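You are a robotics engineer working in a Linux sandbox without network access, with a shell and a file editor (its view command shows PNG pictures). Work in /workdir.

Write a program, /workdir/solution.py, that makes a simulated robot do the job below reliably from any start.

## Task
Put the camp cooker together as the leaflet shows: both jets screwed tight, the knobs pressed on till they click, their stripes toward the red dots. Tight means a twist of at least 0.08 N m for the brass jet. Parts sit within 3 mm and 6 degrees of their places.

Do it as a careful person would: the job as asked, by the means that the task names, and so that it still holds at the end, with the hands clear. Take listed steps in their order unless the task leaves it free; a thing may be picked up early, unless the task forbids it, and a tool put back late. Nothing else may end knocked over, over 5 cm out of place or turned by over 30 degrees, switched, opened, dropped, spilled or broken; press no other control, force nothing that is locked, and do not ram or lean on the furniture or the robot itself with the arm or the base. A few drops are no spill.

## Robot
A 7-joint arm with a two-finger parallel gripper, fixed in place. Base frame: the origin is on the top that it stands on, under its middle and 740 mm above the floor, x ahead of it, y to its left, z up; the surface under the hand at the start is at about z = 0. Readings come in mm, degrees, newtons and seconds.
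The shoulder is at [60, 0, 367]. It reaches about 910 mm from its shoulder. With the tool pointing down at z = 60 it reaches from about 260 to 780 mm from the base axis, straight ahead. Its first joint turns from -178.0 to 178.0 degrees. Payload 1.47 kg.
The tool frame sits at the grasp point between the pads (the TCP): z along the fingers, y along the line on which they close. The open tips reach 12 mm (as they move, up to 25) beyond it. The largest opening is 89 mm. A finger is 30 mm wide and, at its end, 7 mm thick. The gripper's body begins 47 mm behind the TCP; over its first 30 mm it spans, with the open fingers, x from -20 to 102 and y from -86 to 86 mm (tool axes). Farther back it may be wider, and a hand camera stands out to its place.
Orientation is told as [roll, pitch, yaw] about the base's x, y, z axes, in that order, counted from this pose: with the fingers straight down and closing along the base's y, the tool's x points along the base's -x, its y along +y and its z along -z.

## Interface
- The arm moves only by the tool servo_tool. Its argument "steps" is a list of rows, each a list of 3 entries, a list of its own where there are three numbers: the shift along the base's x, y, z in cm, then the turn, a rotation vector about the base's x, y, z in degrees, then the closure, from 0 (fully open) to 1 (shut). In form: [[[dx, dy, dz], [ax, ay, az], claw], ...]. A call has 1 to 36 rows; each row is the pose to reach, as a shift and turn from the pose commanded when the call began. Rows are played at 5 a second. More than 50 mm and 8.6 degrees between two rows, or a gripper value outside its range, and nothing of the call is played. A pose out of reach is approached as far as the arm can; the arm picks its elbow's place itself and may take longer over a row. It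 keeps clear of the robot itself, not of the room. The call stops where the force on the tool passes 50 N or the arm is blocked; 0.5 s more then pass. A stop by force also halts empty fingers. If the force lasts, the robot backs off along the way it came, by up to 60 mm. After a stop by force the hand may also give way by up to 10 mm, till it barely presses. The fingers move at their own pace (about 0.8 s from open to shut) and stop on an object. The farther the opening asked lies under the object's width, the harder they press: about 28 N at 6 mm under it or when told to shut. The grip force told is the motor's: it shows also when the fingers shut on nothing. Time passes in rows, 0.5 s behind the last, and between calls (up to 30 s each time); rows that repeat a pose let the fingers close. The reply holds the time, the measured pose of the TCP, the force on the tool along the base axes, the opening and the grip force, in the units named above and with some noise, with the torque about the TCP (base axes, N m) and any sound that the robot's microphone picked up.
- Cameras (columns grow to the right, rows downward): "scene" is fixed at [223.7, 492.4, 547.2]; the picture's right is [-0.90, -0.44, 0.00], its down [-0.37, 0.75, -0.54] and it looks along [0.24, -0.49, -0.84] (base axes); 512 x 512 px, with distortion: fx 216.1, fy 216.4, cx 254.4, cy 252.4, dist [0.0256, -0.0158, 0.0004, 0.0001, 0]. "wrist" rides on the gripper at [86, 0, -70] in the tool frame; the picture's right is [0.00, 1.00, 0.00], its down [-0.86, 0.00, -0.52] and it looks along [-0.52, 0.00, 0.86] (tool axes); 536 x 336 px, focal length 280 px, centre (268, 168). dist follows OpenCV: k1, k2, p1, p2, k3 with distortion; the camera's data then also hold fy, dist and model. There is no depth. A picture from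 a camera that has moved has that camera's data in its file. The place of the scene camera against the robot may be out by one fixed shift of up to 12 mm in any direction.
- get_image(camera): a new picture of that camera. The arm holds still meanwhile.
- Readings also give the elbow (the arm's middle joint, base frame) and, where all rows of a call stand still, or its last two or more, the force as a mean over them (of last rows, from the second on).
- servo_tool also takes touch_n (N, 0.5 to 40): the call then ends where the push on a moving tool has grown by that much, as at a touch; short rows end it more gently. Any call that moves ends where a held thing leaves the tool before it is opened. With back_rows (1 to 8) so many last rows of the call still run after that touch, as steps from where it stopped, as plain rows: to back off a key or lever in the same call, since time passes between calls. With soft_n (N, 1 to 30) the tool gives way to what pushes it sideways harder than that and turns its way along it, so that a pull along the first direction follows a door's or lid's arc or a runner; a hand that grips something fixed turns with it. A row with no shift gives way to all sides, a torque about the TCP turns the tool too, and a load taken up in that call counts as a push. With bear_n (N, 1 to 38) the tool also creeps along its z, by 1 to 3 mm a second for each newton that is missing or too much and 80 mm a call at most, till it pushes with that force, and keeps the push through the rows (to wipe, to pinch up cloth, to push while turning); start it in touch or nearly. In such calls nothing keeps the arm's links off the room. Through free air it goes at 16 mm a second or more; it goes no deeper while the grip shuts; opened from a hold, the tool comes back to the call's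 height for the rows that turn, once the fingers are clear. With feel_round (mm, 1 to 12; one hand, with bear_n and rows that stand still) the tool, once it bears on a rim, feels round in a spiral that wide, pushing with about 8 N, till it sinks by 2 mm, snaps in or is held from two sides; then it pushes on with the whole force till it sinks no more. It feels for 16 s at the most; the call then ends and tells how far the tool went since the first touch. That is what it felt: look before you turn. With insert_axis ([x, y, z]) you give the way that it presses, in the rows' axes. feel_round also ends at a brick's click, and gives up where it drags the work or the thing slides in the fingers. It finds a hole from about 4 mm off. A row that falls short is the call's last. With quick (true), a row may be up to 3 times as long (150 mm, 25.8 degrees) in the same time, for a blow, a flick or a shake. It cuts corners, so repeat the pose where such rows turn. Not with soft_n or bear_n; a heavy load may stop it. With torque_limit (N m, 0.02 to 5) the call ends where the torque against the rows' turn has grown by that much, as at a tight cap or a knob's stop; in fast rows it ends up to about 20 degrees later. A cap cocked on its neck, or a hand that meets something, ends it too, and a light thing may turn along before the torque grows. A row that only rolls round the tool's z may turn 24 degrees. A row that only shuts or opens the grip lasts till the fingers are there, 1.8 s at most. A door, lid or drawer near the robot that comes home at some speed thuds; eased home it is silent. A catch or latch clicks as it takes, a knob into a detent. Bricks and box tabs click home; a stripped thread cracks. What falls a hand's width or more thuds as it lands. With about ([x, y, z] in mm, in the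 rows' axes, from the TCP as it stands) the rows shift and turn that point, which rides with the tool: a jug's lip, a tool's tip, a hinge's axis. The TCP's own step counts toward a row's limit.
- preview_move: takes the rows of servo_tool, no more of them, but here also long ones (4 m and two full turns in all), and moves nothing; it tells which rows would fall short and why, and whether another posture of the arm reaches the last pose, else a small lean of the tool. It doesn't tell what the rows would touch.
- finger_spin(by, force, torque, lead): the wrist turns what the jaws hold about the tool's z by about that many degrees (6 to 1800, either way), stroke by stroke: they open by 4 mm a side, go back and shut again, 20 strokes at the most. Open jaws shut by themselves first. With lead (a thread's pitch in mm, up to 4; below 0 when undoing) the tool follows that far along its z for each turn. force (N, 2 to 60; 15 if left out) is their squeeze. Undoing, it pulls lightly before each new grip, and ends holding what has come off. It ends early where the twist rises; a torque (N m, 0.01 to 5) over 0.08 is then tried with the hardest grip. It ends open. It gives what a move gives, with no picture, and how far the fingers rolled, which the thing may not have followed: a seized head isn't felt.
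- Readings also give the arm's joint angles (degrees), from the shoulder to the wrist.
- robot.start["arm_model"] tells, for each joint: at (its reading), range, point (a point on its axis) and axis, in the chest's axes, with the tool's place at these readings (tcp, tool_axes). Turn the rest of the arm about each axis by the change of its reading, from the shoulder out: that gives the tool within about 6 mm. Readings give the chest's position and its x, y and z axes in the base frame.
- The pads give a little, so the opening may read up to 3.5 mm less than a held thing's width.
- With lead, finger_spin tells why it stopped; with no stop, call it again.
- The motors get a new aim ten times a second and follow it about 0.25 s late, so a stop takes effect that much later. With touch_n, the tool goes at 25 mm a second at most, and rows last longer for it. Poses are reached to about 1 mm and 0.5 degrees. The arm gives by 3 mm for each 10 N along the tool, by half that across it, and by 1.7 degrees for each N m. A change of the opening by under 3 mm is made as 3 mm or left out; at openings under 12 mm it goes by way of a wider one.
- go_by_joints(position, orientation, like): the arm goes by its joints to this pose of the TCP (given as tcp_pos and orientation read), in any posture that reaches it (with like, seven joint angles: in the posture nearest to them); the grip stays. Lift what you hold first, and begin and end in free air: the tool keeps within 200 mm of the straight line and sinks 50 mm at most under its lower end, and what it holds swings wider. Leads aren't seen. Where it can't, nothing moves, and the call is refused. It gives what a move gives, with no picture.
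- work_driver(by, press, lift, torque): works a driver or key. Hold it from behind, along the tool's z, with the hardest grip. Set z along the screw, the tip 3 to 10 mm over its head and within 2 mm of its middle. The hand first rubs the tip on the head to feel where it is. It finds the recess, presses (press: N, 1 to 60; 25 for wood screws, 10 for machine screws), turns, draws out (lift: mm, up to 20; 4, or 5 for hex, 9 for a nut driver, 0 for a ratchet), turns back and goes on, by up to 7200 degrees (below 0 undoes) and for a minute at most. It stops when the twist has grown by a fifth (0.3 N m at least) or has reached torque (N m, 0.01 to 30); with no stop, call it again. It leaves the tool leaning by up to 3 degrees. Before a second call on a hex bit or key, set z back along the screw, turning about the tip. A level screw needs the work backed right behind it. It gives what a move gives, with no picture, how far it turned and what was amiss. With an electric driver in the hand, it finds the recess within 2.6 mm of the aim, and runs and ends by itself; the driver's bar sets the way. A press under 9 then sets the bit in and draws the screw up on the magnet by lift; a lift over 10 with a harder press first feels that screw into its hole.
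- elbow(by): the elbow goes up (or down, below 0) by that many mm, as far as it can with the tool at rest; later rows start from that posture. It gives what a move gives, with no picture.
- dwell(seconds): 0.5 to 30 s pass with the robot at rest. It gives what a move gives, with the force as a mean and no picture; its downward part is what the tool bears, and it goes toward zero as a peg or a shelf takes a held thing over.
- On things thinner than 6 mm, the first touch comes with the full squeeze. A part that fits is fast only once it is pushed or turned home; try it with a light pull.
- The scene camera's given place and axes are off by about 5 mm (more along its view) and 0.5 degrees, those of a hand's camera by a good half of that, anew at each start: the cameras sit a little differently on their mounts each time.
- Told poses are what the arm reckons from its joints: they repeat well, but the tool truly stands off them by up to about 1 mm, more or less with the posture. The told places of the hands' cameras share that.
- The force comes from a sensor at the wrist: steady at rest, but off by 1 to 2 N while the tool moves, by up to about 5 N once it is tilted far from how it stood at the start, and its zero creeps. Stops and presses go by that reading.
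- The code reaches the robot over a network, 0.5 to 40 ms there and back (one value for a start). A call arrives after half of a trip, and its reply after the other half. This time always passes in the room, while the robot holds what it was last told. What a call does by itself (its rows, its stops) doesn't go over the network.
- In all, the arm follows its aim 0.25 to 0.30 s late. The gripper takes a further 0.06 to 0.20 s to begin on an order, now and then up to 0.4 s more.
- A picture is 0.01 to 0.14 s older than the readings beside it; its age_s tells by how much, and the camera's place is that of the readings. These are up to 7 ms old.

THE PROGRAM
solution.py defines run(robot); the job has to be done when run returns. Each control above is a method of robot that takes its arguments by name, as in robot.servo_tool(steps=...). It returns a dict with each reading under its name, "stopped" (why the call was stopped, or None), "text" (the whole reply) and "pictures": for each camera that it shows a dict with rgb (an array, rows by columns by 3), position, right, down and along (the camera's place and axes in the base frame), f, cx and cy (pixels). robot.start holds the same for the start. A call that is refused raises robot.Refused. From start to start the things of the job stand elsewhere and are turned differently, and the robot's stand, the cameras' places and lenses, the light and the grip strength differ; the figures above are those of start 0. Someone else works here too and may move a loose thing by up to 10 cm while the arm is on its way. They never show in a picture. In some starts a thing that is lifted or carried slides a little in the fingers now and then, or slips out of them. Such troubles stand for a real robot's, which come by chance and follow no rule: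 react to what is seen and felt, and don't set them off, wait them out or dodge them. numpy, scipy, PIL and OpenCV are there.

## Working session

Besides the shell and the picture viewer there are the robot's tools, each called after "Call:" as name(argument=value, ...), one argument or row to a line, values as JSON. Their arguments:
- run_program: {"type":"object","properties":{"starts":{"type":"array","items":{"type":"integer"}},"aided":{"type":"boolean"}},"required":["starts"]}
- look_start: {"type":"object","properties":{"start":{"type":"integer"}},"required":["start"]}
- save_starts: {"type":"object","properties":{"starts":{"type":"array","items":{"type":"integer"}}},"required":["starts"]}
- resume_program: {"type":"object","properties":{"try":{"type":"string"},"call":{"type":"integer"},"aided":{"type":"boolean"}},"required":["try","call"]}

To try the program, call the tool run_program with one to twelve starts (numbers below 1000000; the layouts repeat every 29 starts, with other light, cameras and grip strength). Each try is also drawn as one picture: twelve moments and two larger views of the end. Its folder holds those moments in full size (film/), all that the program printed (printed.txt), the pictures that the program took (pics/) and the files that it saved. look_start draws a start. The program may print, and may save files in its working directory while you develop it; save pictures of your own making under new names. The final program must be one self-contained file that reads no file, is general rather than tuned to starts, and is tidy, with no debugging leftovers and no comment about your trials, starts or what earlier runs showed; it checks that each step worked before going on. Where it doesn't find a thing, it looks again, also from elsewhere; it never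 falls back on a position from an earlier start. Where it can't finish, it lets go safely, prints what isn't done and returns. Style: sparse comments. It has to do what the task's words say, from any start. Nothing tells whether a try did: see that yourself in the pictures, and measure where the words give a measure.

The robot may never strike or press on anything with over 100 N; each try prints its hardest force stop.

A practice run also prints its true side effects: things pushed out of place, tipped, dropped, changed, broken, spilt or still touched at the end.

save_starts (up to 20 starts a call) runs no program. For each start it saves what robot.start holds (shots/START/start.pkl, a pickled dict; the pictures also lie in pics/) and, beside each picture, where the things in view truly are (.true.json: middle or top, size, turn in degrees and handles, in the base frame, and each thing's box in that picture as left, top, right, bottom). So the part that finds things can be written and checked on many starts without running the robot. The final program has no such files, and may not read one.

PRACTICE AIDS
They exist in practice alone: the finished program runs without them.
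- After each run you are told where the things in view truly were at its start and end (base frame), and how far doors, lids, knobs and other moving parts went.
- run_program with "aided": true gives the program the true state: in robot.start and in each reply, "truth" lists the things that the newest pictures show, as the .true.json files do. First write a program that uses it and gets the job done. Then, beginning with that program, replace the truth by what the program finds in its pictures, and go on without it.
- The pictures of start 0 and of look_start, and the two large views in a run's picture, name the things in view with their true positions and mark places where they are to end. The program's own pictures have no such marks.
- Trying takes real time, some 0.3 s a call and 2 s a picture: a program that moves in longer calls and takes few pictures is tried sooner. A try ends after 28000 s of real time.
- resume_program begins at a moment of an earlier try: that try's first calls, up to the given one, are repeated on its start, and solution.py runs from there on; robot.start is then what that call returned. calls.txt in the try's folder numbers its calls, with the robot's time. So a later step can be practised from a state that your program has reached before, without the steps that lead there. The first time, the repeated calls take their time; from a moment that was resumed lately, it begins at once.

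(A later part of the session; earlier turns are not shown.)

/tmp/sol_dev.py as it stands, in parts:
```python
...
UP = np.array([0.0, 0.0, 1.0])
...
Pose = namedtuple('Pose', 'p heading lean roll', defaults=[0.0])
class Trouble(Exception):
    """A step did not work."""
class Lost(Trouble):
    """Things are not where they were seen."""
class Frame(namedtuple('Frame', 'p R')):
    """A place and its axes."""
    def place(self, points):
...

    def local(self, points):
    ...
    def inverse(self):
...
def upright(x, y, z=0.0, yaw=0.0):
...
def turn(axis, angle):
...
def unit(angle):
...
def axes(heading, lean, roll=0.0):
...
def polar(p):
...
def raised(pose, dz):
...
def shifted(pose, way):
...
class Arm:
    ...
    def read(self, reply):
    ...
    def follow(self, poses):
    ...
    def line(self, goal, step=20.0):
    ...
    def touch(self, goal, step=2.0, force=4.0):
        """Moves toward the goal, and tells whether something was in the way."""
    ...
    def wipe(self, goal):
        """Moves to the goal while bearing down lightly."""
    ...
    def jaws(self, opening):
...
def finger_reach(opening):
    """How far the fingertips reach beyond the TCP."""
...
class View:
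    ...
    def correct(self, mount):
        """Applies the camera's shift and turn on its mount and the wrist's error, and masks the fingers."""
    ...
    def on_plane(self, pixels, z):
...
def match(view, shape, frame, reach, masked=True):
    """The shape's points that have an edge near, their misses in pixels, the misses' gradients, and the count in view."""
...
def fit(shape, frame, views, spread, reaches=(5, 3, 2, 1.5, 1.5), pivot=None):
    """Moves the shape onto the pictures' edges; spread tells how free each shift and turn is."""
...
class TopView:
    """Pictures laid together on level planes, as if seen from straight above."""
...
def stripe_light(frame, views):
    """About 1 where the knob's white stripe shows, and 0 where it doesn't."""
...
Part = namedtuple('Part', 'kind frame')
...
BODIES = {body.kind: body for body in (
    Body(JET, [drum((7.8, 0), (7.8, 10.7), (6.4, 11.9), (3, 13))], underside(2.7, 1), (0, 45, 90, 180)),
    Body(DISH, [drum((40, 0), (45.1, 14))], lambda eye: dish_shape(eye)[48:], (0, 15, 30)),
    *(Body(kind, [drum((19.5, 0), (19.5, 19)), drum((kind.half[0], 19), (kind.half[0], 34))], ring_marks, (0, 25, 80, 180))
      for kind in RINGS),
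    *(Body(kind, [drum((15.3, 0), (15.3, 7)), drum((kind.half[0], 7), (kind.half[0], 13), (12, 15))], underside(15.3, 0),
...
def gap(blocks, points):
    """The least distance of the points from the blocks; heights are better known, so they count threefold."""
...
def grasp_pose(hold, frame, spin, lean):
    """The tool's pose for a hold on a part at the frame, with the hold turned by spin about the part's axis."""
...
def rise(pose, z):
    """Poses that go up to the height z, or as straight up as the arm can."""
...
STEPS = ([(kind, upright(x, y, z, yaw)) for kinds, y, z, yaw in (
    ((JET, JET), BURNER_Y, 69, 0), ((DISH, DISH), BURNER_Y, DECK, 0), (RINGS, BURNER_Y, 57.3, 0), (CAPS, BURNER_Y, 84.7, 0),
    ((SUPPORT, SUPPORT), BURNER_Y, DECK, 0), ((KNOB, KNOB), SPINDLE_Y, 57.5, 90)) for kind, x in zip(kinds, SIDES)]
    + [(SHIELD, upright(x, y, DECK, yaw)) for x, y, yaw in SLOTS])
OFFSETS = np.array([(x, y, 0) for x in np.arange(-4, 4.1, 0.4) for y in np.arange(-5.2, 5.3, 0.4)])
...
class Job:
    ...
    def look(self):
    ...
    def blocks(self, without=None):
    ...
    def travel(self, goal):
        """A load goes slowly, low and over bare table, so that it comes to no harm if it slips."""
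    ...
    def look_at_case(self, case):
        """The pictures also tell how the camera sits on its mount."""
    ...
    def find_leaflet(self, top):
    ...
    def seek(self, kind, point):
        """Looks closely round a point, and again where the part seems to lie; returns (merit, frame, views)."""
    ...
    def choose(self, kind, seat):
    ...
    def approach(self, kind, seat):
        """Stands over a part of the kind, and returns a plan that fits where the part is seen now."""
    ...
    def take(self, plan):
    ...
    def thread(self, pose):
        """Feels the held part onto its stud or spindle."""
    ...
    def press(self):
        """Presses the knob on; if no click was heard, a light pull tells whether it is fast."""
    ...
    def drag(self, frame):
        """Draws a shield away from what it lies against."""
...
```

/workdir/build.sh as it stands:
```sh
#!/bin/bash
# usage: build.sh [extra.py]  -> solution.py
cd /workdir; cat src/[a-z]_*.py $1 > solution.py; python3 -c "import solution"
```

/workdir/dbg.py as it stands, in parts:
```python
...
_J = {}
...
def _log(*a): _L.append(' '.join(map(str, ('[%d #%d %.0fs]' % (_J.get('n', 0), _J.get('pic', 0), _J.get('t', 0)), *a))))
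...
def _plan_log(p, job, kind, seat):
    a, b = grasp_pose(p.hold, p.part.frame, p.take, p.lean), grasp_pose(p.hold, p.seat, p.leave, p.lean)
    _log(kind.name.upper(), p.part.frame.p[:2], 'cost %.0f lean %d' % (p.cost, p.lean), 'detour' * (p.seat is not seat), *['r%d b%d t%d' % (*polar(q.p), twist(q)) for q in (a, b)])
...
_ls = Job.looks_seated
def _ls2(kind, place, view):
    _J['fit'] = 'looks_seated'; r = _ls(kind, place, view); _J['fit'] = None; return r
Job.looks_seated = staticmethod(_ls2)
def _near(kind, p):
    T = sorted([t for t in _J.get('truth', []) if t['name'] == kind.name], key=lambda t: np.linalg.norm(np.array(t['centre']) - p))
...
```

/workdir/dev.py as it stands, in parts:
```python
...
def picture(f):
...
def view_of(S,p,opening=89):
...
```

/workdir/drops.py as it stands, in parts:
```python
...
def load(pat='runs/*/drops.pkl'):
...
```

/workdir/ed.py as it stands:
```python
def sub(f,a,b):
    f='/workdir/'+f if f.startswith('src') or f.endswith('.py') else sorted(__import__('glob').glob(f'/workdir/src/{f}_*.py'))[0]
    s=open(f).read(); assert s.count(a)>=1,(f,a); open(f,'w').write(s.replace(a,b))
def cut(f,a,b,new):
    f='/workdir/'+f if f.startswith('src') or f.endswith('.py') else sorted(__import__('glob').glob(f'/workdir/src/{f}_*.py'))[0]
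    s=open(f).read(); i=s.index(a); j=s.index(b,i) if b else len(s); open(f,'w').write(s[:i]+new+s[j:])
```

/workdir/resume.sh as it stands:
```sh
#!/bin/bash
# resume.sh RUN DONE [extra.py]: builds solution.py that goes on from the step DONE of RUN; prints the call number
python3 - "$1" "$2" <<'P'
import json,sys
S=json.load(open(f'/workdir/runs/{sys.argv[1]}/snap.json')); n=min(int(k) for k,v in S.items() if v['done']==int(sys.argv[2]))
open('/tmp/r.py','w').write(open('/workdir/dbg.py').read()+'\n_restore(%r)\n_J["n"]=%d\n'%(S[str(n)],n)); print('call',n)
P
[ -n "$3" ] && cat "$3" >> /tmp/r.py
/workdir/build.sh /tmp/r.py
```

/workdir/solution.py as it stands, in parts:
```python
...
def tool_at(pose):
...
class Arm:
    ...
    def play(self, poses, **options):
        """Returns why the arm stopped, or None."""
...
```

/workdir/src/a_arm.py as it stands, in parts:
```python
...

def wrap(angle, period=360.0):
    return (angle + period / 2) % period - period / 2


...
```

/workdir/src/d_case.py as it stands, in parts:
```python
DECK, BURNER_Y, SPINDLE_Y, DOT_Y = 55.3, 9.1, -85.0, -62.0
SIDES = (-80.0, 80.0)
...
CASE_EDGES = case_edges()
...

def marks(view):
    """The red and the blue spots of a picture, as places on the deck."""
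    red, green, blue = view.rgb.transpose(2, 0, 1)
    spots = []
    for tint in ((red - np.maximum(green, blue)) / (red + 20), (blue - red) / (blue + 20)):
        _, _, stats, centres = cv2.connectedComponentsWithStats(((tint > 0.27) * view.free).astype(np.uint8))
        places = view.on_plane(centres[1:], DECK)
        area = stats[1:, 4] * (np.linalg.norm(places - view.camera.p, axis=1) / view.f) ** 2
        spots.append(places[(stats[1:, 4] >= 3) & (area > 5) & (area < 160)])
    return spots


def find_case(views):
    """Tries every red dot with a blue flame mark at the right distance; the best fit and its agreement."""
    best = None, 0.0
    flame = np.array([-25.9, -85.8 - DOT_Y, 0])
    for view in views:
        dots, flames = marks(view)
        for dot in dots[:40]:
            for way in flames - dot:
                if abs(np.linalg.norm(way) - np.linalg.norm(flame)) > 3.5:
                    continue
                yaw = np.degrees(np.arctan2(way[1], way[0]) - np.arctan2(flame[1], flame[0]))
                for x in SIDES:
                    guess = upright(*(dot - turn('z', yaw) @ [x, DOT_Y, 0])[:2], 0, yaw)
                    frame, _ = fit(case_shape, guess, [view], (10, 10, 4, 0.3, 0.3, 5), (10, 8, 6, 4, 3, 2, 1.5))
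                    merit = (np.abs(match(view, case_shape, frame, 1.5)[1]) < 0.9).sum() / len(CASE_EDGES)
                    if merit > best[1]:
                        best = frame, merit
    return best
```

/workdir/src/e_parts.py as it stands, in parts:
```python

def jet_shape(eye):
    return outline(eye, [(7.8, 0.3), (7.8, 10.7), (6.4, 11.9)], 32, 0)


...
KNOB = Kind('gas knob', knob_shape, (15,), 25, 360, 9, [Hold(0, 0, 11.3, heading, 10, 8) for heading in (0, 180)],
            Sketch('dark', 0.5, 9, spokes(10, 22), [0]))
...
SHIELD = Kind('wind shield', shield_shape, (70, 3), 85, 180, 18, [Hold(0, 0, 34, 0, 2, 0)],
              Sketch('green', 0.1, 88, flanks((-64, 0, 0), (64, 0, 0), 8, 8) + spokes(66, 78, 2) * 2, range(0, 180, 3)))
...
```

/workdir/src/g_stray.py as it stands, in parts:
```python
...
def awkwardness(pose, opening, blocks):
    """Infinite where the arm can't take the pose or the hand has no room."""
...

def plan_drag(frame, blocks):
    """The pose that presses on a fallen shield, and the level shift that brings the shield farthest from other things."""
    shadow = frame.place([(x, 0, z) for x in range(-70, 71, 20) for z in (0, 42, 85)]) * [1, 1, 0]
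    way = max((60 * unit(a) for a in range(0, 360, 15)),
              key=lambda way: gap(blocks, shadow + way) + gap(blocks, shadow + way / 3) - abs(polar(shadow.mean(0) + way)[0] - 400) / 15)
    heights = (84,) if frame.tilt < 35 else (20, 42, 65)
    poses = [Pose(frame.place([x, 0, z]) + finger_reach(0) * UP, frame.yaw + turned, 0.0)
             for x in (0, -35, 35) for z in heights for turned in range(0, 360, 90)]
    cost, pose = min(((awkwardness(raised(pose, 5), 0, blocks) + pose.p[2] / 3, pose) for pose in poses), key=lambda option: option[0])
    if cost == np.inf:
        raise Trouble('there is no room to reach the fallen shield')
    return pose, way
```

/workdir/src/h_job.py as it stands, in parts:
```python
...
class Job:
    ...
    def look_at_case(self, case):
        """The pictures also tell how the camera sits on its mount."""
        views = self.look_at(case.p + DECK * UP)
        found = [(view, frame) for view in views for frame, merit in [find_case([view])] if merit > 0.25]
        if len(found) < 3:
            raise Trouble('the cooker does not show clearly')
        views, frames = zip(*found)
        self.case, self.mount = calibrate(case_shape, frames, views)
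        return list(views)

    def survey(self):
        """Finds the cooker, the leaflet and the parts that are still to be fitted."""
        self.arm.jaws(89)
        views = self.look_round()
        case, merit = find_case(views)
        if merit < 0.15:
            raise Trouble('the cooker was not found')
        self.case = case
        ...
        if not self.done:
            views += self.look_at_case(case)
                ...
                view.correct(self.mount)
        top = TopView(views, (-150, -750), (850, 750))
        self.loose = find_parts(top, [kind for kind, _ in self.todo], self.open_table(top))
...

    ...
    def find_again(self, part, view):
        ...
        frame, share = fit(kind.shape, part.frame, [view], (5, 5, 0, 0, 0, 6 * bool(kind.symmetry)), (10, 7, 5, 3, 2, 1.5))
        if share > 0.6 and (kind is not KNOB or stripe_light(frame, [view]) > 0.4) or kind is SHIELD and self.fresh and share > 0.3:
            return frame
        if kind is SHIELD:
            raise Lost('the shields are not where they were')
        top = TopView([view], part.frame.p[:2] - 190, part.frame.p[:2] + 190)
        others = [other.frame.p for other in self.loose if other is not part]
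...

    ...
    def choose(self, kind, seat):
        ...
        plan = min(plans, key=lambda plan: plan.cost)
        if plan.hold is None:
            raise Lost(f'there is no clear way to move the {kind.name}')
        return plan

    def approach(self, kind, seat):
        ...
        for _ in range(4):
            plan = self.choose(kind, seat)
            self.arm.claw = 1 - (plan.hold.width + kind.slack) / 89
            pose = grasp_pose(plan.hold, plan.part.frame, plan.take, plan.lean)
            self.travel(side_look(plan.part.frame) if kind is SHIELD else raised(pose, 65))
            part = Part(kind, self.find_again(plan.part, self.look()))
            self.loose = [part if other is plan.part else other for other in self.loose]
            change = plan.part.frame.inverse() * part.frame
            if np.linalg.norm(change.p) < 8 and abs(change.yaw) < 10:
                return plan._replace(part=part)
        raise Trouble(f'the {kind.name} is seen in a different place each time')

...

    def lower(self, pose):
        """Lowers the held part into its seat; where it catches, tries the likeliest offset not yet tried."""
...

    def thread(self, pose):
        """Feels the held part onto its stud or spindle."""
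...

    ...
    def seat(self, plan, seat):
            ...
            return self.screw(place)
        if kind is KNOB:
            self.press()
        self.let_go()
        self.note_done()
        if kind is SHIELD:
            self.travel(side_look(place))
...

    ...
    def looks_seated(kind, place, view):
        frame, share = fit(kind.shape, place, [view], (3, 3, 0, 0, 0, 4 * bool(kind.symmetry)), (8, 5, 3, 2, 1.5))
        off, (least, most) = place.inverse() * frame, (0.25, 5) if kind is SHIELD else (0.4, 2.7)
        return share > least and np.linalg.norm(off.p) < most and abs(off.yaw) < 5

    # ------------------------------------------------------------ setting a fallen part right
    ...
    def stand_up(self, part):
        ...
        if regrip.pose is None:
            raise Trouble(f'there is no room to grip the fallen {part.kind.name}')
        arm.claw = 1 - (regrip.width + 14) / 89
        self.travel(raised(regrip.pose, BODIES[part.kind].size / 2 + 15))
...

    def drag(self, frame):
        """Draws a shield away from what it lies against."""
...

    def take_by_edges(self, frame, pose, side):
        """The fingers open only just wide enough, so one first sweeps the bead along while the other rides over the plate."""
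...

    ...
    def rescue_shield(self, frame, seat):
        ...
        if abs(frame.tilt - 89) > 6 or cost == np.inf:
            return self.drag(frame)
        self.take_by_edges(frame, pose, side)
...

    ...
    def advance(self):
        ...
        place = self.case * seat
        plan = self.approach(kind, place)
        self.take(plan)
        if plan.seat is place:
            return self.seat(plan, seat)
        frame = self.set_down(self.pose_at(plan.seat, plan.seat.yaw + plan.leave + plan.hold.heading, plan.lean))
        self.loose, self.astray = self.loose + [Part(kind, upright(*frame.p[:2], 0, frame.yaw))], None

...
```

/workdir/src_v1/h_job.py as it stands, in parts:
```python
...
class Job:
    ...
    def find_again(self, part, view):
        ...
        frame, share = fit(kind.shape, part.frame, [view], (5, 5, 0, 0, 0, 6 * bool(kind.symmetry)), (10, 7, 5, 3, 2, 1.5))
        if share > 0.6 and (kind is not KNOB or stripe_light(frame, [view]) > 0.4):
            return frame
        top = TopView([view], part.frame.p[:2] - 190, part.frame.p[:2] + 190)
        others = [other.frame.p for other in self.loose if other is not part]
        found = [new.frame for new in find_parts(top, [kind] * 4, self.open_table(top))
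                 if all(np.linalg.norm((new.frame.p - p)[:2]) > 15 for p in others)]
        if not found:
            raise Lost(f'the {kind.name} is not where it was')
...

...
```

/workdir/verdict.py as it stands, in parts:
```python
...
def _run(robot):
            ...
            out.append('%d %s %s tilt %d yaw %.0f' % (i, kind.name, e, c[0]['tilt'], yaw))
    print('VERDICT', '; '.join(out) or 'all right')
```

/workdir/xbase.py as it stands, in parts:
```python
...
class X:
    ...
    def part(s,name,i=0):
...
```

View /workdir/v/a.png

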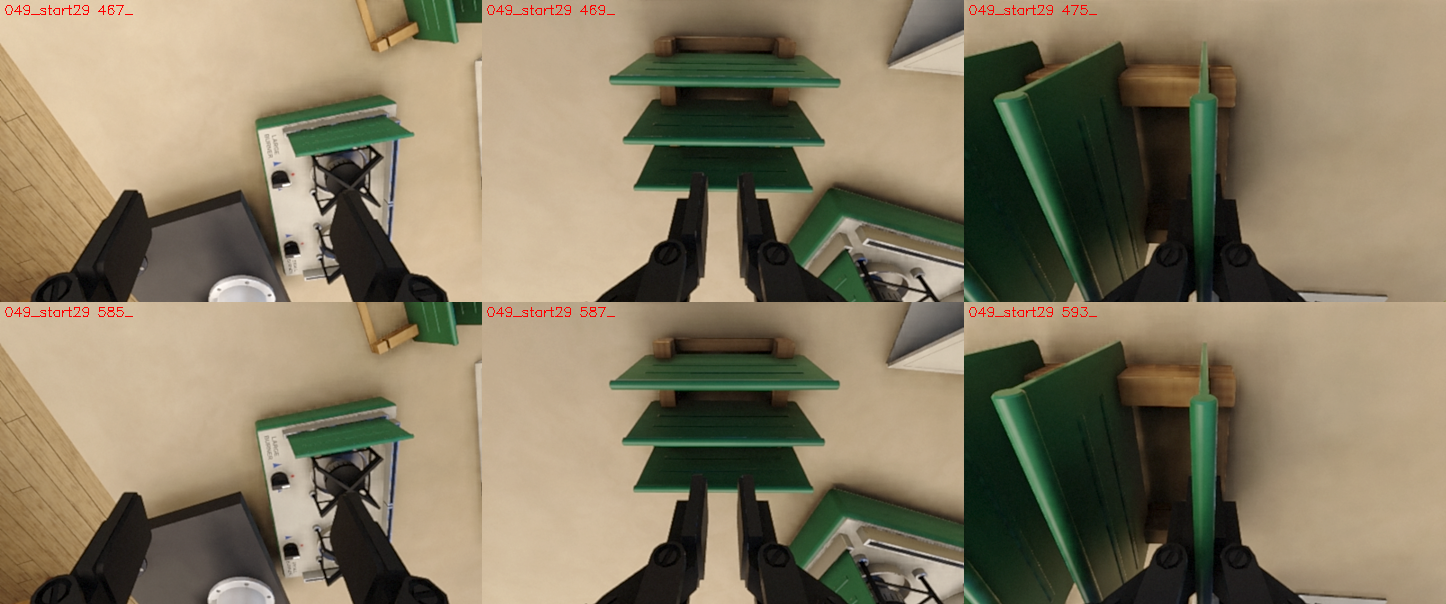

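```bash
cd /workdir && ./py <<'E'
from ed import *
# the marks, against their surroundings
cut('d','def marks(view):','def jet_shape' if False else None,'''def marks(view):
    """The spots of a picture that are redder or bluer than their surroundings, as places on the deck."""
    logs = np.log(view.rgb + 8)
    red, green, blue = (logs - cv2.medianBlur((logs * 35).astype(np.uint8), 21) / 35).transpose(2, 0, 1)
    spots = []
    for tint in (red - np.maximum(green, blue), blue - red):
        _, _, stats, centres = cv2.connectedComponentsWithStats(((tint > 0.25) * view.free).astype(np.uint8))
        places = view.on_plane(centres[1:], DECK)
        area = stats[1:, 4] * (np.linalg.norm(places - view.camera.p, axis=1) / view.f) ** 2
        spots.append(places[(stats[1:, 4] >= 2) & (area > 5) & (area < 200)])
    return spots


def case_guesses(view):
    """Frames that fit a red dot with a blue flame mark at the right distance."""
    (dots, flames), flame = marks(view), np.array([-25.9, -85.8 - DOT_Y, 0])
    for dot in dots[:100]:
        for way in flames - dot:
            if abs(np.linalg.norm(way) - np.linalg.norm(flame)) < 3.5:
                yaw = np.degrees(np.arctan2(way[1], way[0]) - np.arctan2(flame[1], flame[0]))
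                yield from (upright(*(dot - turn('z', yaw) @ [x, DOT_Y, 0])[:2], 0, yaw) for x in SIDES)


def find_case(views, guesses=()):
    """The best fit of the cooker in any of the views, and the share of its edges that show."""
    best = None, 0.0
    for view in views:
        for guess in (*guesses, *case_guesses(view)):
            frame, _ = fit(case_shape, guess, [view], (10, 10, 4, 0.3, 0.3, 5), (10, 8, 6, 4, 3, 2, 1.5))
            merit = (np.abs(match(view, case_shape, frame, 1.5)[1]) < 0.9).sum() / len(CASE_EDGES)
            if merit > best[1]:
                best = frame, merit
    return best
''')
sub('h','[find_case([view])] if merit > 0.25]','[find_case([view], [case])] if merit > 0.25]')
cut('h','        case, merit = find_case(views)\n        if merit < 0.15','        top = TopView(views, (-150','''        case, merit = find_case(views, [self.case] if self.case else [])
        if merit < 0.2:
            raise Trouble('the cooker was not found')
        settled = self.mount.any() and near(case, self.case, 5, 1.5)
        self.case = self.case if settled else case
        self.leaflet = self.find_leaflet(TopView(views, (250, -500), (850, 500)))
        if not settled:
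            views += self.look_at_case(case)
            for view in views:
                view.correct(self.mount)
''')
sub('a','def wrap(angle','''def near(a, b, shift, swing):
    change = a.inverse() * b
    return np.linalg.norm(change.p) < shift and abs(change.yaw) < swing


def wrap(angle''')
sub('h','''            change = plan.part.frame.inverse() * part.frame
            if np.linalg.norm(change.p) < 8 and abs(change.yaw) < 10:
''','''            if near(plan.part.frame, part.frame, 8, 10):
''')
sub('h','''        off, (least, most) = place.inverse() * frame, (0.25, 5) if kind is SHIELD else (0.4, 2.7)
        return share > least and np.linalg.norm(off.p) < most and abs(off.yaw) < 5
''','''        least, most = (0.25, 5) if kind is SHIELD else (0.4, 2.7)
        return share > least and near(place, frame, most, 5)
''')
sub('h','''        if share > 0.6 and (kind is not KNOB or stripe_light(frame, [view]) > 0.4) or kind is SHIELD and self.fresh and share > 0.3:
            return frame
        if kind is SHIELD:
            raise Lost('the shields are not where they were')
''','''        if share > 0.6 and (kind is not KNOB or stripe_light(frame, [view]) > 0.4):
            return frame
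        if kind is SHIELD:
            if share > 0.3 and (self.fresh or share > 0.4 and near(part.frame, frame, 3.5, 1.5)):
                return frame
            raise Lost('the shields are not where they were')
''')
# dragging any part clear
cut('src/g_stray.py','def plan_drag(',None,'''def plan_drag(part, blocks):
    """The pose that presses on a part, and the level shift that brings the part into the open."""
    kind, frame = part
    shadow, corners = frame.place(kind.points) * [1, 1, 0], frame.place(BODIES[kind].corners)
    way = max((60 * unit(a) for a in range(0, 360, 15)),
              key=lambda way: gap(blocks, shadow + way) + 2 * gap(blocks, shadow + way / 3) - abs(polar(shadow.mean(0) + way)[0] - 400) / 15)
    if kind is SHIELD and frame.tilt > 35:
        spots = frame.place([(x, 0, z) for x in (0, -35, 35) for z in (20, 42, 65)])
    else:
        spots = [np.array([*frame.place((84 if kind is SHIELD else kind.height / 2) * UP)[:2], corners[:, 2].max()])]
    poses = [Pose(spot - finger_reach(0) * axes(heading, lean)[:, 2], heading, lean) for spot in spots
             for heading in frame.yaw + np.arange(0, 360, 90 if kind is SHIELD else 30) for lean in (0, 12, -12, 24, -24)]
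    cost, pose = min(((awkwardness(raised(pose, 5), 0, blocks) + awkwardness(shifted(pose, 5 * UP + way), 0, blocks)
                       + pose.p[2] / 3 + abs(pose.lean) / 2, pose) for pose in poses), key=lambda option: option[0])
    if cost == np.inf:
        raise Trouble(f'there is no room to reach the {kind.name}')
    return pose, way
''')
cut('h','    def drag(self, frame):','    def take_by_edges','''    def drag(self, part):
        """Draws a part away from what it lies against or too close to."""
        arm, (pose, way) = self.arm, plan_drag(part, self.blocks())
        arm.claw = 1.0
        self.travel(raised(pose, 30))
        arm.touch(raised(pose, -8), 1.5, 3)
        arm.wipe(shifted(arm.pose, way))
        arm.follow(rise(arm.pose, arm.pose.p[2] + 70))
        self.astray = part.frame.place(BODIES[part.kind].middle) + way

    def move_clear(self, part):
        self.loose, self.astray = [other for other in self.loose if other is not part], part.frame.p
        self.arm.jaws(89)
        merit, frame, _ = self.seek(part.kind, part.frame.p)
        if merit < 0.8:
            raise Lost(f'the {part.kind.name} is not where it was')
        self.drag(Part(part.kind, frame))

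''')
sub('h','return self.drag(frame)','return self.drag(Part(SHIELD, frame))')
sub('h',"""            raise Trouble(f'there is no room to grip the fallen {part.kind.name}')
""","""            return self.drag(part)
""")
sub('h','''        if plan.hold is None:
            raise Lost(f'there is no clear way to move the {kind.name}')
        return plan
''','''        if plan.hold is None and kind is SHIELD:
            raise Lost('there is no clear way to move a shield')
        return plan
''')
sub('h','''            plan = self.choose(kind, seat)
''','''            plan = self.choose(kind, seat)
            if plan.hold is None:
                return plan
''')
sub('h','''        plan = self.approach(kind, place)
        self.take(plan)
''','''        plan = self.approach(kind, place)
        if plan.hold is None:
            return self.move_clear(plan.part)
        self.take(plan)
''')
# following the slot's mouth; centring
cut('h','    def lower(self, pose):','    def thread(','''    def sink(self, aim):
        """Goes down till the held part rests, giving way to a sloping mouth; returns the tool's height over the aim."""
        arm, calm = self.arm, self.arm.force
        for _ in range(5):
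            if not arm.touch(raised(aim, -6), 1.0, 3.0):
                raise Trouble(f'the {self.load.kind.name} meets nothing at its seat')
            height, push = arm.tool.p[2] - aim.p[2], (arm.force - calm) * [1, 1, 0]
            if not 2 < height < self.load.kind.entry - 1.2 or np.linalg.norm(push) < 0.7:
                break
            aim = aim._replace(p=arm.tool.p - height * UP + 0.8 * push / np.linalg.norm(push))
            arm.follow([raised(aim, height)] * 2)
        return height

    def lower(self, pose):
        """Lowers the held part into its seat; where it catches, tries the likeliest offset not yet tried."""
        arm, kind = self.arm, self.load.kind
        R = turn('z', pose.heading)
        likely = np.exp(-0.5 * ((OFFSETS / [1.5, 2.5 if kind is SHIELD else 1.2, 1]) ** 2).sum(1))
        height = kind.entry + 7
        for _ in range(16):
            aim = shifted(pose, R @ OFFSETS[likely.argmax()])
            arm.line(raised(aim, height))
            caught = self.sink(aim)
            if caught < min(kind.entry / 2, 5):
                return
            reached = (arm.tool.p - pose.p) @ R
            likely *= 1 - 0.9 * np.exp(-0.5 * (((OFFSETS - reached) / [0.8, 1.5 if kind is SHIELD else 0.8, np.inf]) ** 2).sum(1))
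            height = max(caught, kind.entry) + 3
            arm.follow([raised(arm.pose, height - caught)])
        raise Trouble(f'the {kind.name} does not go into its seat')

    def centre(self):
        """Stands the held shield midway between its slot's walls, so that it can't lean far."""
        arm, start, walls = self.arm, raised(self.arm.pose, 2), []
        arm.line(start)
        for side in (1, -1):
            arm.touch(shifted(start, 3.5 * side * arm.tool.R[:, 1]), 0.5, 2)
            walls.append(arm.tool.p)
        arm.line(start._replace(p=np.mean(walls, axis=0)))
        arm.touch(raised(arm.pose, -5), 1, 2)

''')
sub('h','''        if kind is KNOB:
            self.press()
''','''        if kind is KNOB:
            self.press()
        if kind is SHIELD:
            self.centre()
''')
sub('dbg.py',"    a, b = grasp_pose(p.hold, p.part.frame","    if p.hold is None: return _log('NO PLAN TROUBLE', kind.name, p.part.frame.p)\n    a, b = grasp_pose(p.hold, p.part.frame")
sub('dbg.py',"r = _ls(kind, place, view); _J['fit'] = None; return r","r = _ls(kind, place, view); _J['fit'] = None\n    if kind is SHIELD: _log('      true', [(place.local(c), t) for c, t in _near(kind, place.p)])\n    return r")
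sub('verdict.py',"    print('VERDICT'","    print('tilts', [t['tilt'] for t in {tuple(t['centre']): t for t in T if t['name'] == SHIELD.name}.values()])\n    print('VERDICT'")
E
sed -i 's/^def jet_shape/def jet_shape/' src/e_parts.py; tail -5 src/d_case.py; grep -n "near\b" src/*.py | grep -v "near(" | head
(cat verdict.py) > /tmp/y.py; ./resume.sh 049_start40 12 /tmp/y.py; python3 -c "
import json;print({k:v['done'] for k,v in json.load(open('runs/049_start33/snap.json')).items()})"
```

```text
            frame, _ = fit(case_shape, guess, [view], (10, 10, 4, 0.3, 0.3, 5), (10, 8, 6, 4, 3, 2, 1.5))
            merit = (np.abs(match(view, case_shape, frame, 1.5)[1]) < 0.9).sum() / len(CASE_EDGES)
            if merit > best[1]:
                best = frame, merit
    return best
src/a_arm.py:112:    """By how much a pose is too near or too far, bends the wrist back, or brings the elbow too close to the stand's post."""
src/b_view.py:79:    """The shape's points that have an edge near, their misses in pixels, the misses' gradients, and the count in view."""
src/f_stray.py:59:        near = np.flatnonzero(view.sees(frame.p + shifts))
src/f_stray.py:60:        if len(near):
src/f_stray.py:61:            camera = view.camera.p - shifts[near].mean(0)
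src/f_stray.py:63:            inner, outer = (view.sample(layers, view.project(shifts[near, None] + rows[:, :3] + d * rows[:, 3:6]))
src/f_stray.py:69:            total[near] += (merit * seen).mean(1)
src/f_stray.py:70:            count[near] += seen.mean(1)
src/f_stray.py:101:    """How a part that rests near the place lies, as (merit, frame)."""
src/g_room.py:24:    """How far each point is beside each block near by, and how far above its top."""
call 355
{'48': 0, '68': 1, '91': 2, '112': 3, '131': 4, '154': 5, '177': 6, '203': 7, '221': 8, '244': 9, '261': 10, '281': 10, '316': 11, '325': 11, '357': 11, '358': 11, '390': 11, '391': 11, '423': 11, '424': 11, '456': 11, '457': 11, '489': 11, '494': 11, '526': 11, '527': 11}
```

```bash
cd /workdir && sed -i 's/\bnear(/close_to(/g' src/a_arm.py src/h_job.py && ./resume.sh 049_start40 12 /tmp/y.py
```

```text
call 355
```

Call:
resume_program(
  try="049_start40",
  call=355,
  aided=true,
)

```text
start 40: the program ran to its end; ended at 967 s after 114 calls; force stops 0; side effects: none; picture: runs/050_start40/film.png
truly, at the start (base frame, mm): cooker case middle [298.0, 158.0, 39.0], turned -89.0 degrees; drip dish middle [132.0, 657.0, 7.0], turned 61.0 degrees; large burner ring middle [61.0, -251.0, 17.0], turned 175.0 degrees; large burner cap middle [176.0, -350.0, 8.0], turned 95.0 degrees; pan support middle [175.0, 496.0, 31.0], turned 124.0 degrees; drip dish middle [291.0, -162.0, 7.0], turned -63.0 degrees; small burner ring middle [561.0, -155.0, 17.0], turned 88.0 degrees; small burner cap middle [175.0, -200.0, 8.0], turned -39.0 degrees; pan support middle [436.0, -340.0, 31.0], turned 57.0 degrees; wind shield middle [291.0, 426.0, 49.0], turned -87.0 degrees; wind shield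 middle [333.0, 428.0, 49.0], turned -87.0 degrees; wind shield middle [375.0, 430.0, 49.0], turned -87.0 degrees; wind shield middle [417.0, 432.0, 49.0], turned -87.0 degrees; brass jet middle [476.0, -128.0, 7.0], turned 133.0 degrees; gas knob middle [479.0, 116.0, 13.0], turned -47.0 degrees; brass jet middle [443.0, 16.0, 7.0], turned 93.0 degrees
truly, at the end (base frame, mm): cooker case middle [297.0, 159.0, 39.0], turned -89.0 degrees; drip dish middle [309.0, 246.0, 62.0], turned -10.0 degrees; large burner ring middle [309.0, 246.0, 74.0], turned -55.0 degrees; large burner cap middle [309.0, 247.0, 93.0], turned -155.0 degrees; pan support middle [311.0, 85.0, 86.0], turned 91.0 degrees; drip dish middle [311.0, 86.0, 62.0], turned -12.0 degrees; small burner ring middle [310.0, 86.0, 74.0], turned 75.0 degrees; small burner cap middle [310.0, 86.0, 93.0], turned 44.0 degrees; pan support middle [308.0, 246.0, 86.0], turned 91.0 degrees; wind shield middle [303.0, 326.0, 98.0], turned -179.0 degrees; wind shield middle [394.0, 91.0, 98.0], turned -89.0 degrees; wind shield middle [307.0, 4.0, 98.0], turned -179.0 degrees; wind shield middle [387.0, 243.0, 97.0], turned -89.0 degrees; gas knob middle [216.0, 84.0, 70.0], turned -89.0 degrees; gas knob middle [214.0, 244.0, 70.0], turned -89.0 degrees; cooker leaflet middle [624.0, 133.0, 133.0], turned -89.0 degrees
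tilts [0, 3, 2, 5]
VERDICT 13 wind shield [-0.5 -2.6 -0.7] tilt 5 yaw 0

END 966.7 todo []
```

```bash
cd /workdir && grep -E "touch|true|looks|TROUBLE|STOP" runs/050_start40/log.txt | cut -c1-120 | head -50
```

```text
[373 #3 791s]     touch [0.3 0.3 5.6] [-0.3 -0.1  0.7] w 2.0
[375 #3 793s]     touch [0.2 2.3 0.5] [-0.2  1.  -0.1] w 2.0
[376 #3 796s]     touch [-0.2 -3.3 -0. ] [-0.4 -0.9  0.4] w 2.0
[378 #3 798s]     touch [-0.2  0.3  2.8] [0.2 0.  0.8] w 2.0
[382 #4 806s]     looks_seated [0.8 1.  0. ] [ 0.   0.  -0.2] 0.71
[382 #4 806s]       true [(array([ 0.3,  0.5, 42.9]), 0)]
[395 #7 837s]     touch [ 0.1 -0.1  4.5] [-0.5 -0.2  2.3] w 2.0
[397 #7 840s]     touch [-2.9  0.2  0.2] [-1.1 -0.2  0.3] w 2.0
[398 #7 842s]     touch [ 2.8 -0.3 -0.4] [0.7 0.1 0.3] w 2.0
[400 #7 844s]     touch [ 0.2 -0.2  3. ] [0.2 0.3 1.2] w 2.0
[404 #8 852s]     looks_seated [-0.3  1.7  0. ] [ 0.  0. -0.] 0.62
[404 #8 852s]       true [(array([-0.3, -3. , 42. ]), 5)]
[422 #11 888s]     touch [ 0.  -0.3  3.1] [-0.3 -0.2  1. ] w 2.0
[424 #11 891s]     touch [-2.6 -0.2  0.3] [-1.5 -0.1  0.3] w 2.0
[425 #11 893s]     touch [ 2.9  0.8 -0.1] [0.7 0.2 0.4] w 2.0
[427 #11 895s]     touch [ 0.2 -0.4  2.9] [-0.2  0.3  0.8] w 2.0
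[431 #12 903s]     looks_seated [-1.4 -0.8 -0. ] [ 0.  -0.  -0.9] 0.31
[431 #12 903s]       true [(array([ 0.2,  2.1, 42.8]), 3)]
[450 #15 941s]     touch [-0.2  0.1  5.9] [-0.1  0.   1. ] w 2.0
[452 #15 944s]     touch [0.2 2.7 0.1] [0.  0.7 0.2] w 2.0
[453 #15 945s]     touch [ 0.1 -3.  -0.3] [-0.2 -0.6  0. ] w 2.0
[455 #15 948s]     touch [0.2 0.  3.2] [ 0.   0.2 -0.2] w 2.0
[461 #16 958s]     looks_seated [-2.2 -0.6 -0. ] [-0. -0.  0.] 0.55
[461 #16 958s]       true [(array([ 0.2, -1.6, 42.7]), 2)]
```

```bash
cd /workdir && cat > /tmp/peek.py <<'E'
def _peek(job, tag):
    job.look(); place = job.case * job.todo[0][1]; _log('   PEEK', tag, place.local(job.arm.tool.p), job.arm.width, job.arm.force, [(place.local(c), t) for c, t in _near(SHIELD, job.arm.tool.p)])
def _peeking(name, methods=('touch', 'jaws', 'line')):
    f = getattr(Job, name)
    def g(job, *a):
        arm = job.arm
        for m in methods:
            setattr(arm, m, (lambda m: lambda *b: (getattr(Arm, m)(arm, *b), _peek(job, m))[0])(m))
        try: return f(job, *a)
        finally:
            for m in methods: delattr(arm, m)
            _peek(job, 'end ' + name)
    setattr(Job, name, g)
E
(cat drill2.py /tmp/peek.py; echo "_J['until']=15; _peeking('centre', ()); _peeking('let_go', ('jaws',))") > /tmp/y.py; ./resume.sh 049_start40 12 /tmp/y.py
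```

```text
call 355
```

Call:
resume_program(
  try="049_start40",
  call=355,
  aided=true,
)

```text
start 40: the program ran to its end; ended at 904 s after 87 calls; force stops 0; side effects: none; picture: runs/051_start40/film.png
truly, at the start (base frame, mm): cooker case middle [298.0, 158.0, 39.0], turned -89.0 degrees; drip dish middle [132.0, 657.0, 7.0], turned 61.0 degrees; large burner ring middle [61.0, -251.0, 17.0], turned 175.0 degrees; large burner cap middle [176.0, -350.0, 8.0], turned 95.0 degrees; pan support middle [175.0, 496.0, 31.0], turned 124.0 degrees; drip dish middle [291.0, -162.0, 7.0], turned -63.0 degrees; small burner ring middle [561.0, -155.0, 17.0], turned 88.0 degrees; small burner cap middle [175.0, -200.0, 8.0], turned -39.0 degrees; pan support middle [436.0, -340.0, 31.0], turned 57.0 degrees; wind shield middle [291.0, 426.0, 49.0], turned -87.0 degrees; wind shield middle [333.0, 428.0, 49.0], turned -87.0 degrees; wind shield middle [375.0, 430.0, 49.0], turned -87.0 degrees; wind shield middle [417.0, 432.0, 49.0], turned -87.0 degrees; brass jet middle [476.0, -128.0, 7.0], turned 133.0 degrees; gas knob middle [479.0, 116.0, 13.0], turned -47.0 degrees; brass jet middle [443.0, 16.0, 7.0], turned 93.0 degrees
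truly, at the end (base frame, mm): cooker case middle [297.0, 159.0, 39.0], turned -89.0 degrees; drip dish middle [309.0, 246.0, 62.0], turned -10.0 degrees; large burner ring middle [309.0, 246.0, 74.0], turned -55.0 degrees; large burner cap middle [309.0, 247.0, 93.0], turned -155.0 degrees; pan support middle [311.0, 85.0, 86.0], turned 91.0 degrees; drip dish middle [311.0, 86.0, 62.0], turned -12.0 degrees; small burner ring middle [310.0, 86.0, 74.0], turned 75.0 degrees; small burner cap middle [310.0, 86.0, 93.0], turned 44.0 degrees; pan support middle [308.0, 246.0, 86.0], turned 91.0 degrees; wind shield middle [304.0, 326.0, 98.0], turned -179.0 degrees; wind shield middle [392.0, 91.0, 98.0], turned -89.0 degrees; wind shield middle [376.0, 430.0, 49.0], turned -87.0 degrees; wind shield middle [390.0, 243.0, 98.0], turned -89.0 degrees; gas knob middle [216.0, 84.0, 70.0], turned -89.0 degrees; gas knob middle [214.0, 244.0, 70.0], turned -89.0 degrees; cooker leaflet middle [624.0, 133.0, 133.0], turned -89.0 degrees

END 903.7 todo []
```

```bash
cd /workdir && grep -E "PEEK|true|TROUBLE|STOP" runs/051_start40/log.txt | cut -c1-150 | head -50
```

```text
[379 #4 797s]    PEEK end centre [ 0.4 -0.  60.9] 2.0 [0.  0.5 0. ] [(array([ 1.3, -0.2, 43.7]), 0)]
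[381 #5 798s]    PEEK jaws [ 0.3 -0.1 61.3] 14.8 [-0.2  0.2  0.6] [(array([ 1.3, -0.2, 42.7]), 0)]
[383 #6 800s]    PEEK end let_go [  0.4  -0.2 118.1] 14.8 [0.  0.1 0.9] [(array([ 1.3,  0.8, 42.7]), 0)]
[385 #7 805s]       true [(array([ 1.3,  0.8, 42.7]), 0)]
[404 #11 843s]    PEEK end centre [ 0.  -0.2 59.2] 2.0 [-0.3  0.4  0.7] [(array([-0.3,  0.2, 42.9]), 0)]
[406 #12 844s]    PEEK jaws [ 0.  -0.2 59.1] 14.8 [-0.3  0.3  0.8] [(array([-0.3,  0.2, 42.9]), 0)]
[408 #13 846s]    PEEK end let_go [  0.1  -0.1 116. ] 14.8 [-0.2 -0.1  0.8] [(array([-0.3,  0.2, 42.9]), 0)]
[410 #14 850s]       true [(array([-0.3,  0.2, 42.9]), 0)]
[434 #18 893s]    PEEK end centre [-0.8 -0.2 58.2] 2.0 [-0.2 -0.1  0.5] [(array([-0. ,  0.1, 42.8]), 0)]
[436 #19 894s]    PEEK jaws [-0.8 -0.1 58.2] 14.8 [-0.2  0.   0.9] [(array([-0. ,  0.1, 42.8]), 0)]
[438 #20 896s]    PEEK end let_go [ -0.2   0.  115.9] 14.8 [-0.3  0.   0.4] [(array([-0. ,  0.1, 42.8]), 0)]
[440 #21 901s]       true [(array([-0. ,  0.1, 42.8]), 0)]
```

```bash
cd /workdir; ./py <<'E'
from ed import *
cut('h','    def centre(self):','    def thread(','''    def settle(self):
        """Leans the held shield a little on its slot's wall; left upright, it may topple the slot's whole play."""
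        arm, pose = self.arm, raised(self.arm.pose, 2)
        pivot, leaning = self.load.held.place(8 * UP), pose._replace(roll=2.4)
        arm.line(pose)
        arm.line(shifted(leaning, tool_at(pose).place(pivot) - tool_at(leaning).place(pivot)))
        arm.touch(shifted(arm.pose, -3.5 * unit(pose.heading + 90)), 0.5, 2)
        arm.touch(raised(arm.pose, -5), 1, 2)

''')
sub('h','self.centre()','self.settle()')
import solution as S
print(S.axes(0,0,2.4)[:,2])
E
(cat verdict.py) > /tmp/y.py; ./resume.sh 049_start40 12 /tmp/y.py
```

```text
[ 0.  0. -1.]
call 355
```

Call:
resume_program(
  try="049_start40",
  call=355,
  aided=true,
)

```text
start 40: the program ran to its end; ended at 1041 s after 176 calls; force stops 0; side effects: none; picture: runs/052_start40/film.png
truly, at the start (base frame, mm): cooker case middle [298.0, 158.0, 39.0], turned -89.0 degrees; drip dish middle [132.0, 657.0, 7.0], turned 61.0 degrees; large burner ring middle [61.0, -251.0, 17.0], turned 175.0 degrees; large burner cap middle [176.0, -350.0, 8.0], turned 95.0 degrees; pan support middle [175.0, 496.0, 31.0], turned 124.0 degrees; drip dish middle [291.0, -162.0, 7.0], turned -63.0 degrees; small burner ring middle [561.0, -155.0, 17.0], turned 88.0 degrees; small burner cap middle [175.0, -200.0, 8.0], turned -39.0 degrees; pan support middle [436.0, -340.0, 31.0], turned 57.0 degrees; wind shield middle [291.0, 426.0, 49.0], turned -87.0 degrees; wind shield middle [333.0, 428.0, 49.0], turned -87.0 degrees; wind shield middle [375.0, 430.0, 49.0], turned -87.0 degrees; wind shield middle [417.0, 432.0, 49.0], turned -87.0 degrees; brass jet middle [476.0, -128.0, 7.0], turned 133.0 degrees; gas knob middle [479.0, 116.0, 13.0], turned -47.0 degrees; brass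 jet middle [443.0, 16.0, 7.0], turned 93.0 degrees
truly, at the end (base frame, mm): cooker case middle [297.0, 159.0, 39.0], turned -89.0 degrees; drip dish middle [309.0, 246.0, 62.0], turned -10.0 degrees; large burner ring middle [309.0, 246.0, 74.0], turned -55.0 degrees; large burner cap middle [309.0, 247.0, 93.0], turned -155.0 degrees; pan support middle [311.0, 85.0, 86.0], turned 91.0 degrees; drip dish middle [311.0, 86.0, 62.0], turned -12.0 degrees; small burner ring middle [310.0, 86.0, 74.0], turned 75.0 degrees; small burner cap middle [310.0, 86.0, 93.0], turned 44.0 degrees; pan support middle [308.0, 246.0, 86.0], turned 91.0 degrees; wind shield middle [304.0, 323.0, 97.0], turned -179.0 degrees; wind shield middle [394.0, 90.0, 98.0], turned -89.0 degrees; wind shield middle [308.0, 4.0, 98.0], turned -179.0 degrees; wind shield middle [392.0, 242.0, 98.0], turned -89.0 degrees; gas knob middle [216.0, 84.0, 70.0], turned -89.0 degrees; gas knob middle [214.0, 244.0, 70.0], turned -89.0 degrees; cooker leaflet middle [624.0, 133.0, 133.0], turned -89.0 degrees
tilts [5, 3, 2, 2]
VERDICT 12 wind shield [ 2.3  1.2 -0.7] tilt 5 yaw 0
[360 #1 764s] TROUBLE the shields are not where they were
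[393 #11 797s] SURVEY 4 of 4 [299.7 165.6   0.1] -89.2 [-1.5  3.  -2.1  0.1  0.2 -0.1 -0.1 -0.1 -0. ] [526. 13
[439 #20 891s] TROUBLE the shields are not where they were
[472 #30 927s] SURVEY 2 of 2 [300.  165.4  -0.3] -89.2 [-1.5  3.  -2.1  0.1  0.2 -0.1 -0.1 -0.1 -0. ] [526. 13
END 1040.9 todo []
```

```bash
cd /workdir && grep -E "touch|true|looks|TROUBLE|STOP" runs/052_start40/log.txt | cut -c1-120 | head -50
```

```text
[360 #1 764s] TROUBLE the shields are not where they were
[406 #14 830s]     touch [-0.1  0.1  5.8] [-0.1  0.   1.7] w 2.0
[409 #14 833s]     touch [ 0.   2.6 -0.5] [-0.4  0.4  0.1] w 2.0
[410 #14 835s]     touch [0.5 0.2 3.6] [0.  0.2 1.3] w 2.0
[414 #15 842s]     looks_seated [-2.2 -1.  -0. ] [ 0.   0.  -0.1] 0.47
[414 #15 842s]       true [(array([ 1.3, -2.4, 41.9]), 5)]
[427 #18 873s]     touch [-0.3  0.3  5.9] [-0.2  0.5  1.4] w 2.0
[430 #18 877s]     touch [-2.7 -0.7  0.2] [-0.8 -0.3  0.2] w 2.0
[431 #18 878s]     touch [-0.3  0.   2.8] [-0.1  0.1  0.5] w 2.0
[435 #19 886s]     looks_seated [ 3.4  1.  -0. ] [-0.  -0.  -0.1] 0.76
[435 #19 886s]       true [(array([ 0.6,  2.1, 43. ]), 2)]
[439 #20 891s] TROUBLE the shields are not where they were
[486 #33 964s]     touch [-0.1 -0.6  5.9] [-0.1  0.3  0.4] w 2.0
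[489 #33 968s]     touch [-2.6  0.  -0.4] [-1.4 -0.1  0.2] w 2.0
[490 #33 970s]     touch [-0.1  0.3  3.3] [-0.7  0.2  0.6] w 2.0
[494 #34 978s]     looks_seated [ 3.5 -0.   0. ] [-0. -0.  0.] 0.78
[494 #34 978s]       true [(array([ 1. ,  2. , 42.9]), 3)]
[513 #37 1018s]     touch [-0.2 -0.2  5.8] [ 0.1 -0.1  0.7] w 2.0
[516 #37 1021s]     touch [0.1 3.1 0. ] [-0.1 -0.2  0.1] w 2.0
[517 #37 1022s]     touch [0.2 0.2 2.9] [0.1 0.1 2.2] w 2.0
[523 #38 1032s]     looks_seated [-2.6 -0.6 -0. ] [-0. -0.  0.] 0.56
[523 #38 1032s]       true [(array([ 0.9, -1.5, 42.7]), 2)]
```

```bash
cd /workdir && ./py <<'E'
from ed import *
cut('h','    def settle(self):','    def thread(','')
sub('h','''        if kind is SHIELD:
            self.settle()
''','')
E
cat > t_lean.py <<'E'
import dev,glob,os,numpy as np,json,re
S=dev.load(); globals().update(S)
def pics(run): return sorted(glob.glob(f'runs/{run}/pics/*wrist.png'),key=lambda f:int(os.path.basename(f).split('_')[0]))
for run in '050_start40 051_start40 052_start40 049_start29 049_start39 049_start40 049_start41 049_start34'.split():
    snap=json.load(open(f'runs/{run}/snap.json')); L=open(f'runs/{run}/log.txt').read().split('\n'); P=pics(run)
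    rows=[(i,l) for i,l in enumerate(L) if 'looks_seated' in l][-4:]
    for k,(i,l) in enumerate(rows):
        n,pic=map(int,re.match(r'\[(\d+) #(\d+)',l).groups())
        later=[v for kk,v in snap.items() if int(kk)>=n]; d=later[0] if later else list(snap.values())[-1]
        v=dev.view_of(S,dev.picture(P[pic-1]),15); v.correct(np.array(d['mount']))
        place=Frame(np.array(d['case'][0]),np.array(d['case'][1]))*STEPS[12+k][1]
        out=[]
        for t in (-4.5,-2,0,2,4.5):
            f,s=fit(shield_shape,place*Frame(np.zeros(3),turn('x',t)),[v],(2,0.3,0.01,1.5,0.01,0.5),(4,3,2,1.5))
            out.append((s,place.local(f.place(82*UP))[1]))
        print(run,k,' '.join('%.2f:%+.1f'%o for o in out),'=> %+.1f'%max(out)[1],L[i+1][-32:] if 'true' in L[i+1] else '')
E
python3 t_lean.py
```

```text
050_start40 0 0.59:+6.7 0.59:+2.6 0.81:+0.8 0.43:-2.2 0.45:-5.4 => +0.8 [(array([ 0.3,  0.5, 42.9]), 0)]
050_start40 1 0.38:+5.8 0.55:+4.9 0.60:-0.3 0.50:-3.2 0.59:-6.3 => -0.3 [(array([-0.3, -3. , 42. ]), 5)]
050_start40 2 0.65:+5.6 0.79:+3.9 0.38:-0.6 0.31:-2.2 0.21:-7.0 => +3.9 [(array([ 0.2,  2.1, 42.8]), 3)]
050_start40 3 0.26:+5.2 0.34:+1.8 0.47:-0.8 0.67:-2.6 0.27:-7.0 => -2.6 [(array([ 0.2, -1.6, 42.7]), 2)]
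051_start40 0 0.54:+6.6 0.54:+2.4 0.66:+0.6 0.33:-2.3 0.46:-5.6 => +0.6 [(array([ 1.3,  0.8, 42.7]), 0)]
051_start40 1 0.65:+6.0 0.67:+2.9 0.74:+0.0 0.45:-3.2 0.40:-6.1 => +0.0 [(array([-0.3,  0.2, 42.9]), 0)]
051_start40 2 0.38:+5.7 0.62:+2.8 0.53:+0.0 0.42:-3.4 0.35:-6.3 => +2.8 [(array([-0. ,  0.1, 42.8]), 0)]
052_start40 0 0.35:+6.4 0.35:+1.1 0.55:-0.6 0.39:-2.2 0.55:-5.4 => -0.6 [(array([ 1.3, -2.4, 41.9]), 5)]
052_start40 1 0.73:+6.3 0.65:+3.5 0.38:+0.2 0.38:-2.6 0.19:-6.3 => +6.3 [(array([ 0.6,  2.1, 43. ]), 2)]
052_start40 2 0.56:+6.2 0.74:+3.5 0.39:+0.3 0.35:-2.6 0.19:-7.0 => +3.5 [(array([ 1. ,  2. , 42.9]), 3)]
052_start40 3 0.20:+6.1 0.27:+2.8 0.36:+0.4 0.63:-3.0 0.26:-5.8 => -3.0 [(array([ 0.9, -1.5, 42.7]), 2)]
049_start29 0 0.16:+6.4 0.29:+4.1 0.33:+0.1 0.20:-2.4 0.40:-5.9 => -5.9 
049_start29 1 0.38:+6.9 0.29:+2.3 0.24:+0.9 0.28:-3.3 0.20:-6.5 => +6.9 
049_start29 2 0.25:+7.3 0.18:+2.7 0.29:+0.8 0.29:-2.8 0.08:-5.9 => +0.8 Traceback (most recent call last):
  File "/workdir/t_lean.py", line 16, in <module>
    print(run,k,' '.join('%.2f:%+.1f'%o for o in out),'=> %+.1f'%max(out)[1],L[i+1][-32:] if 'true' in L[i+1] else '')
                                                                                                       ~^^^^^
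IndexError: list index out of range
```

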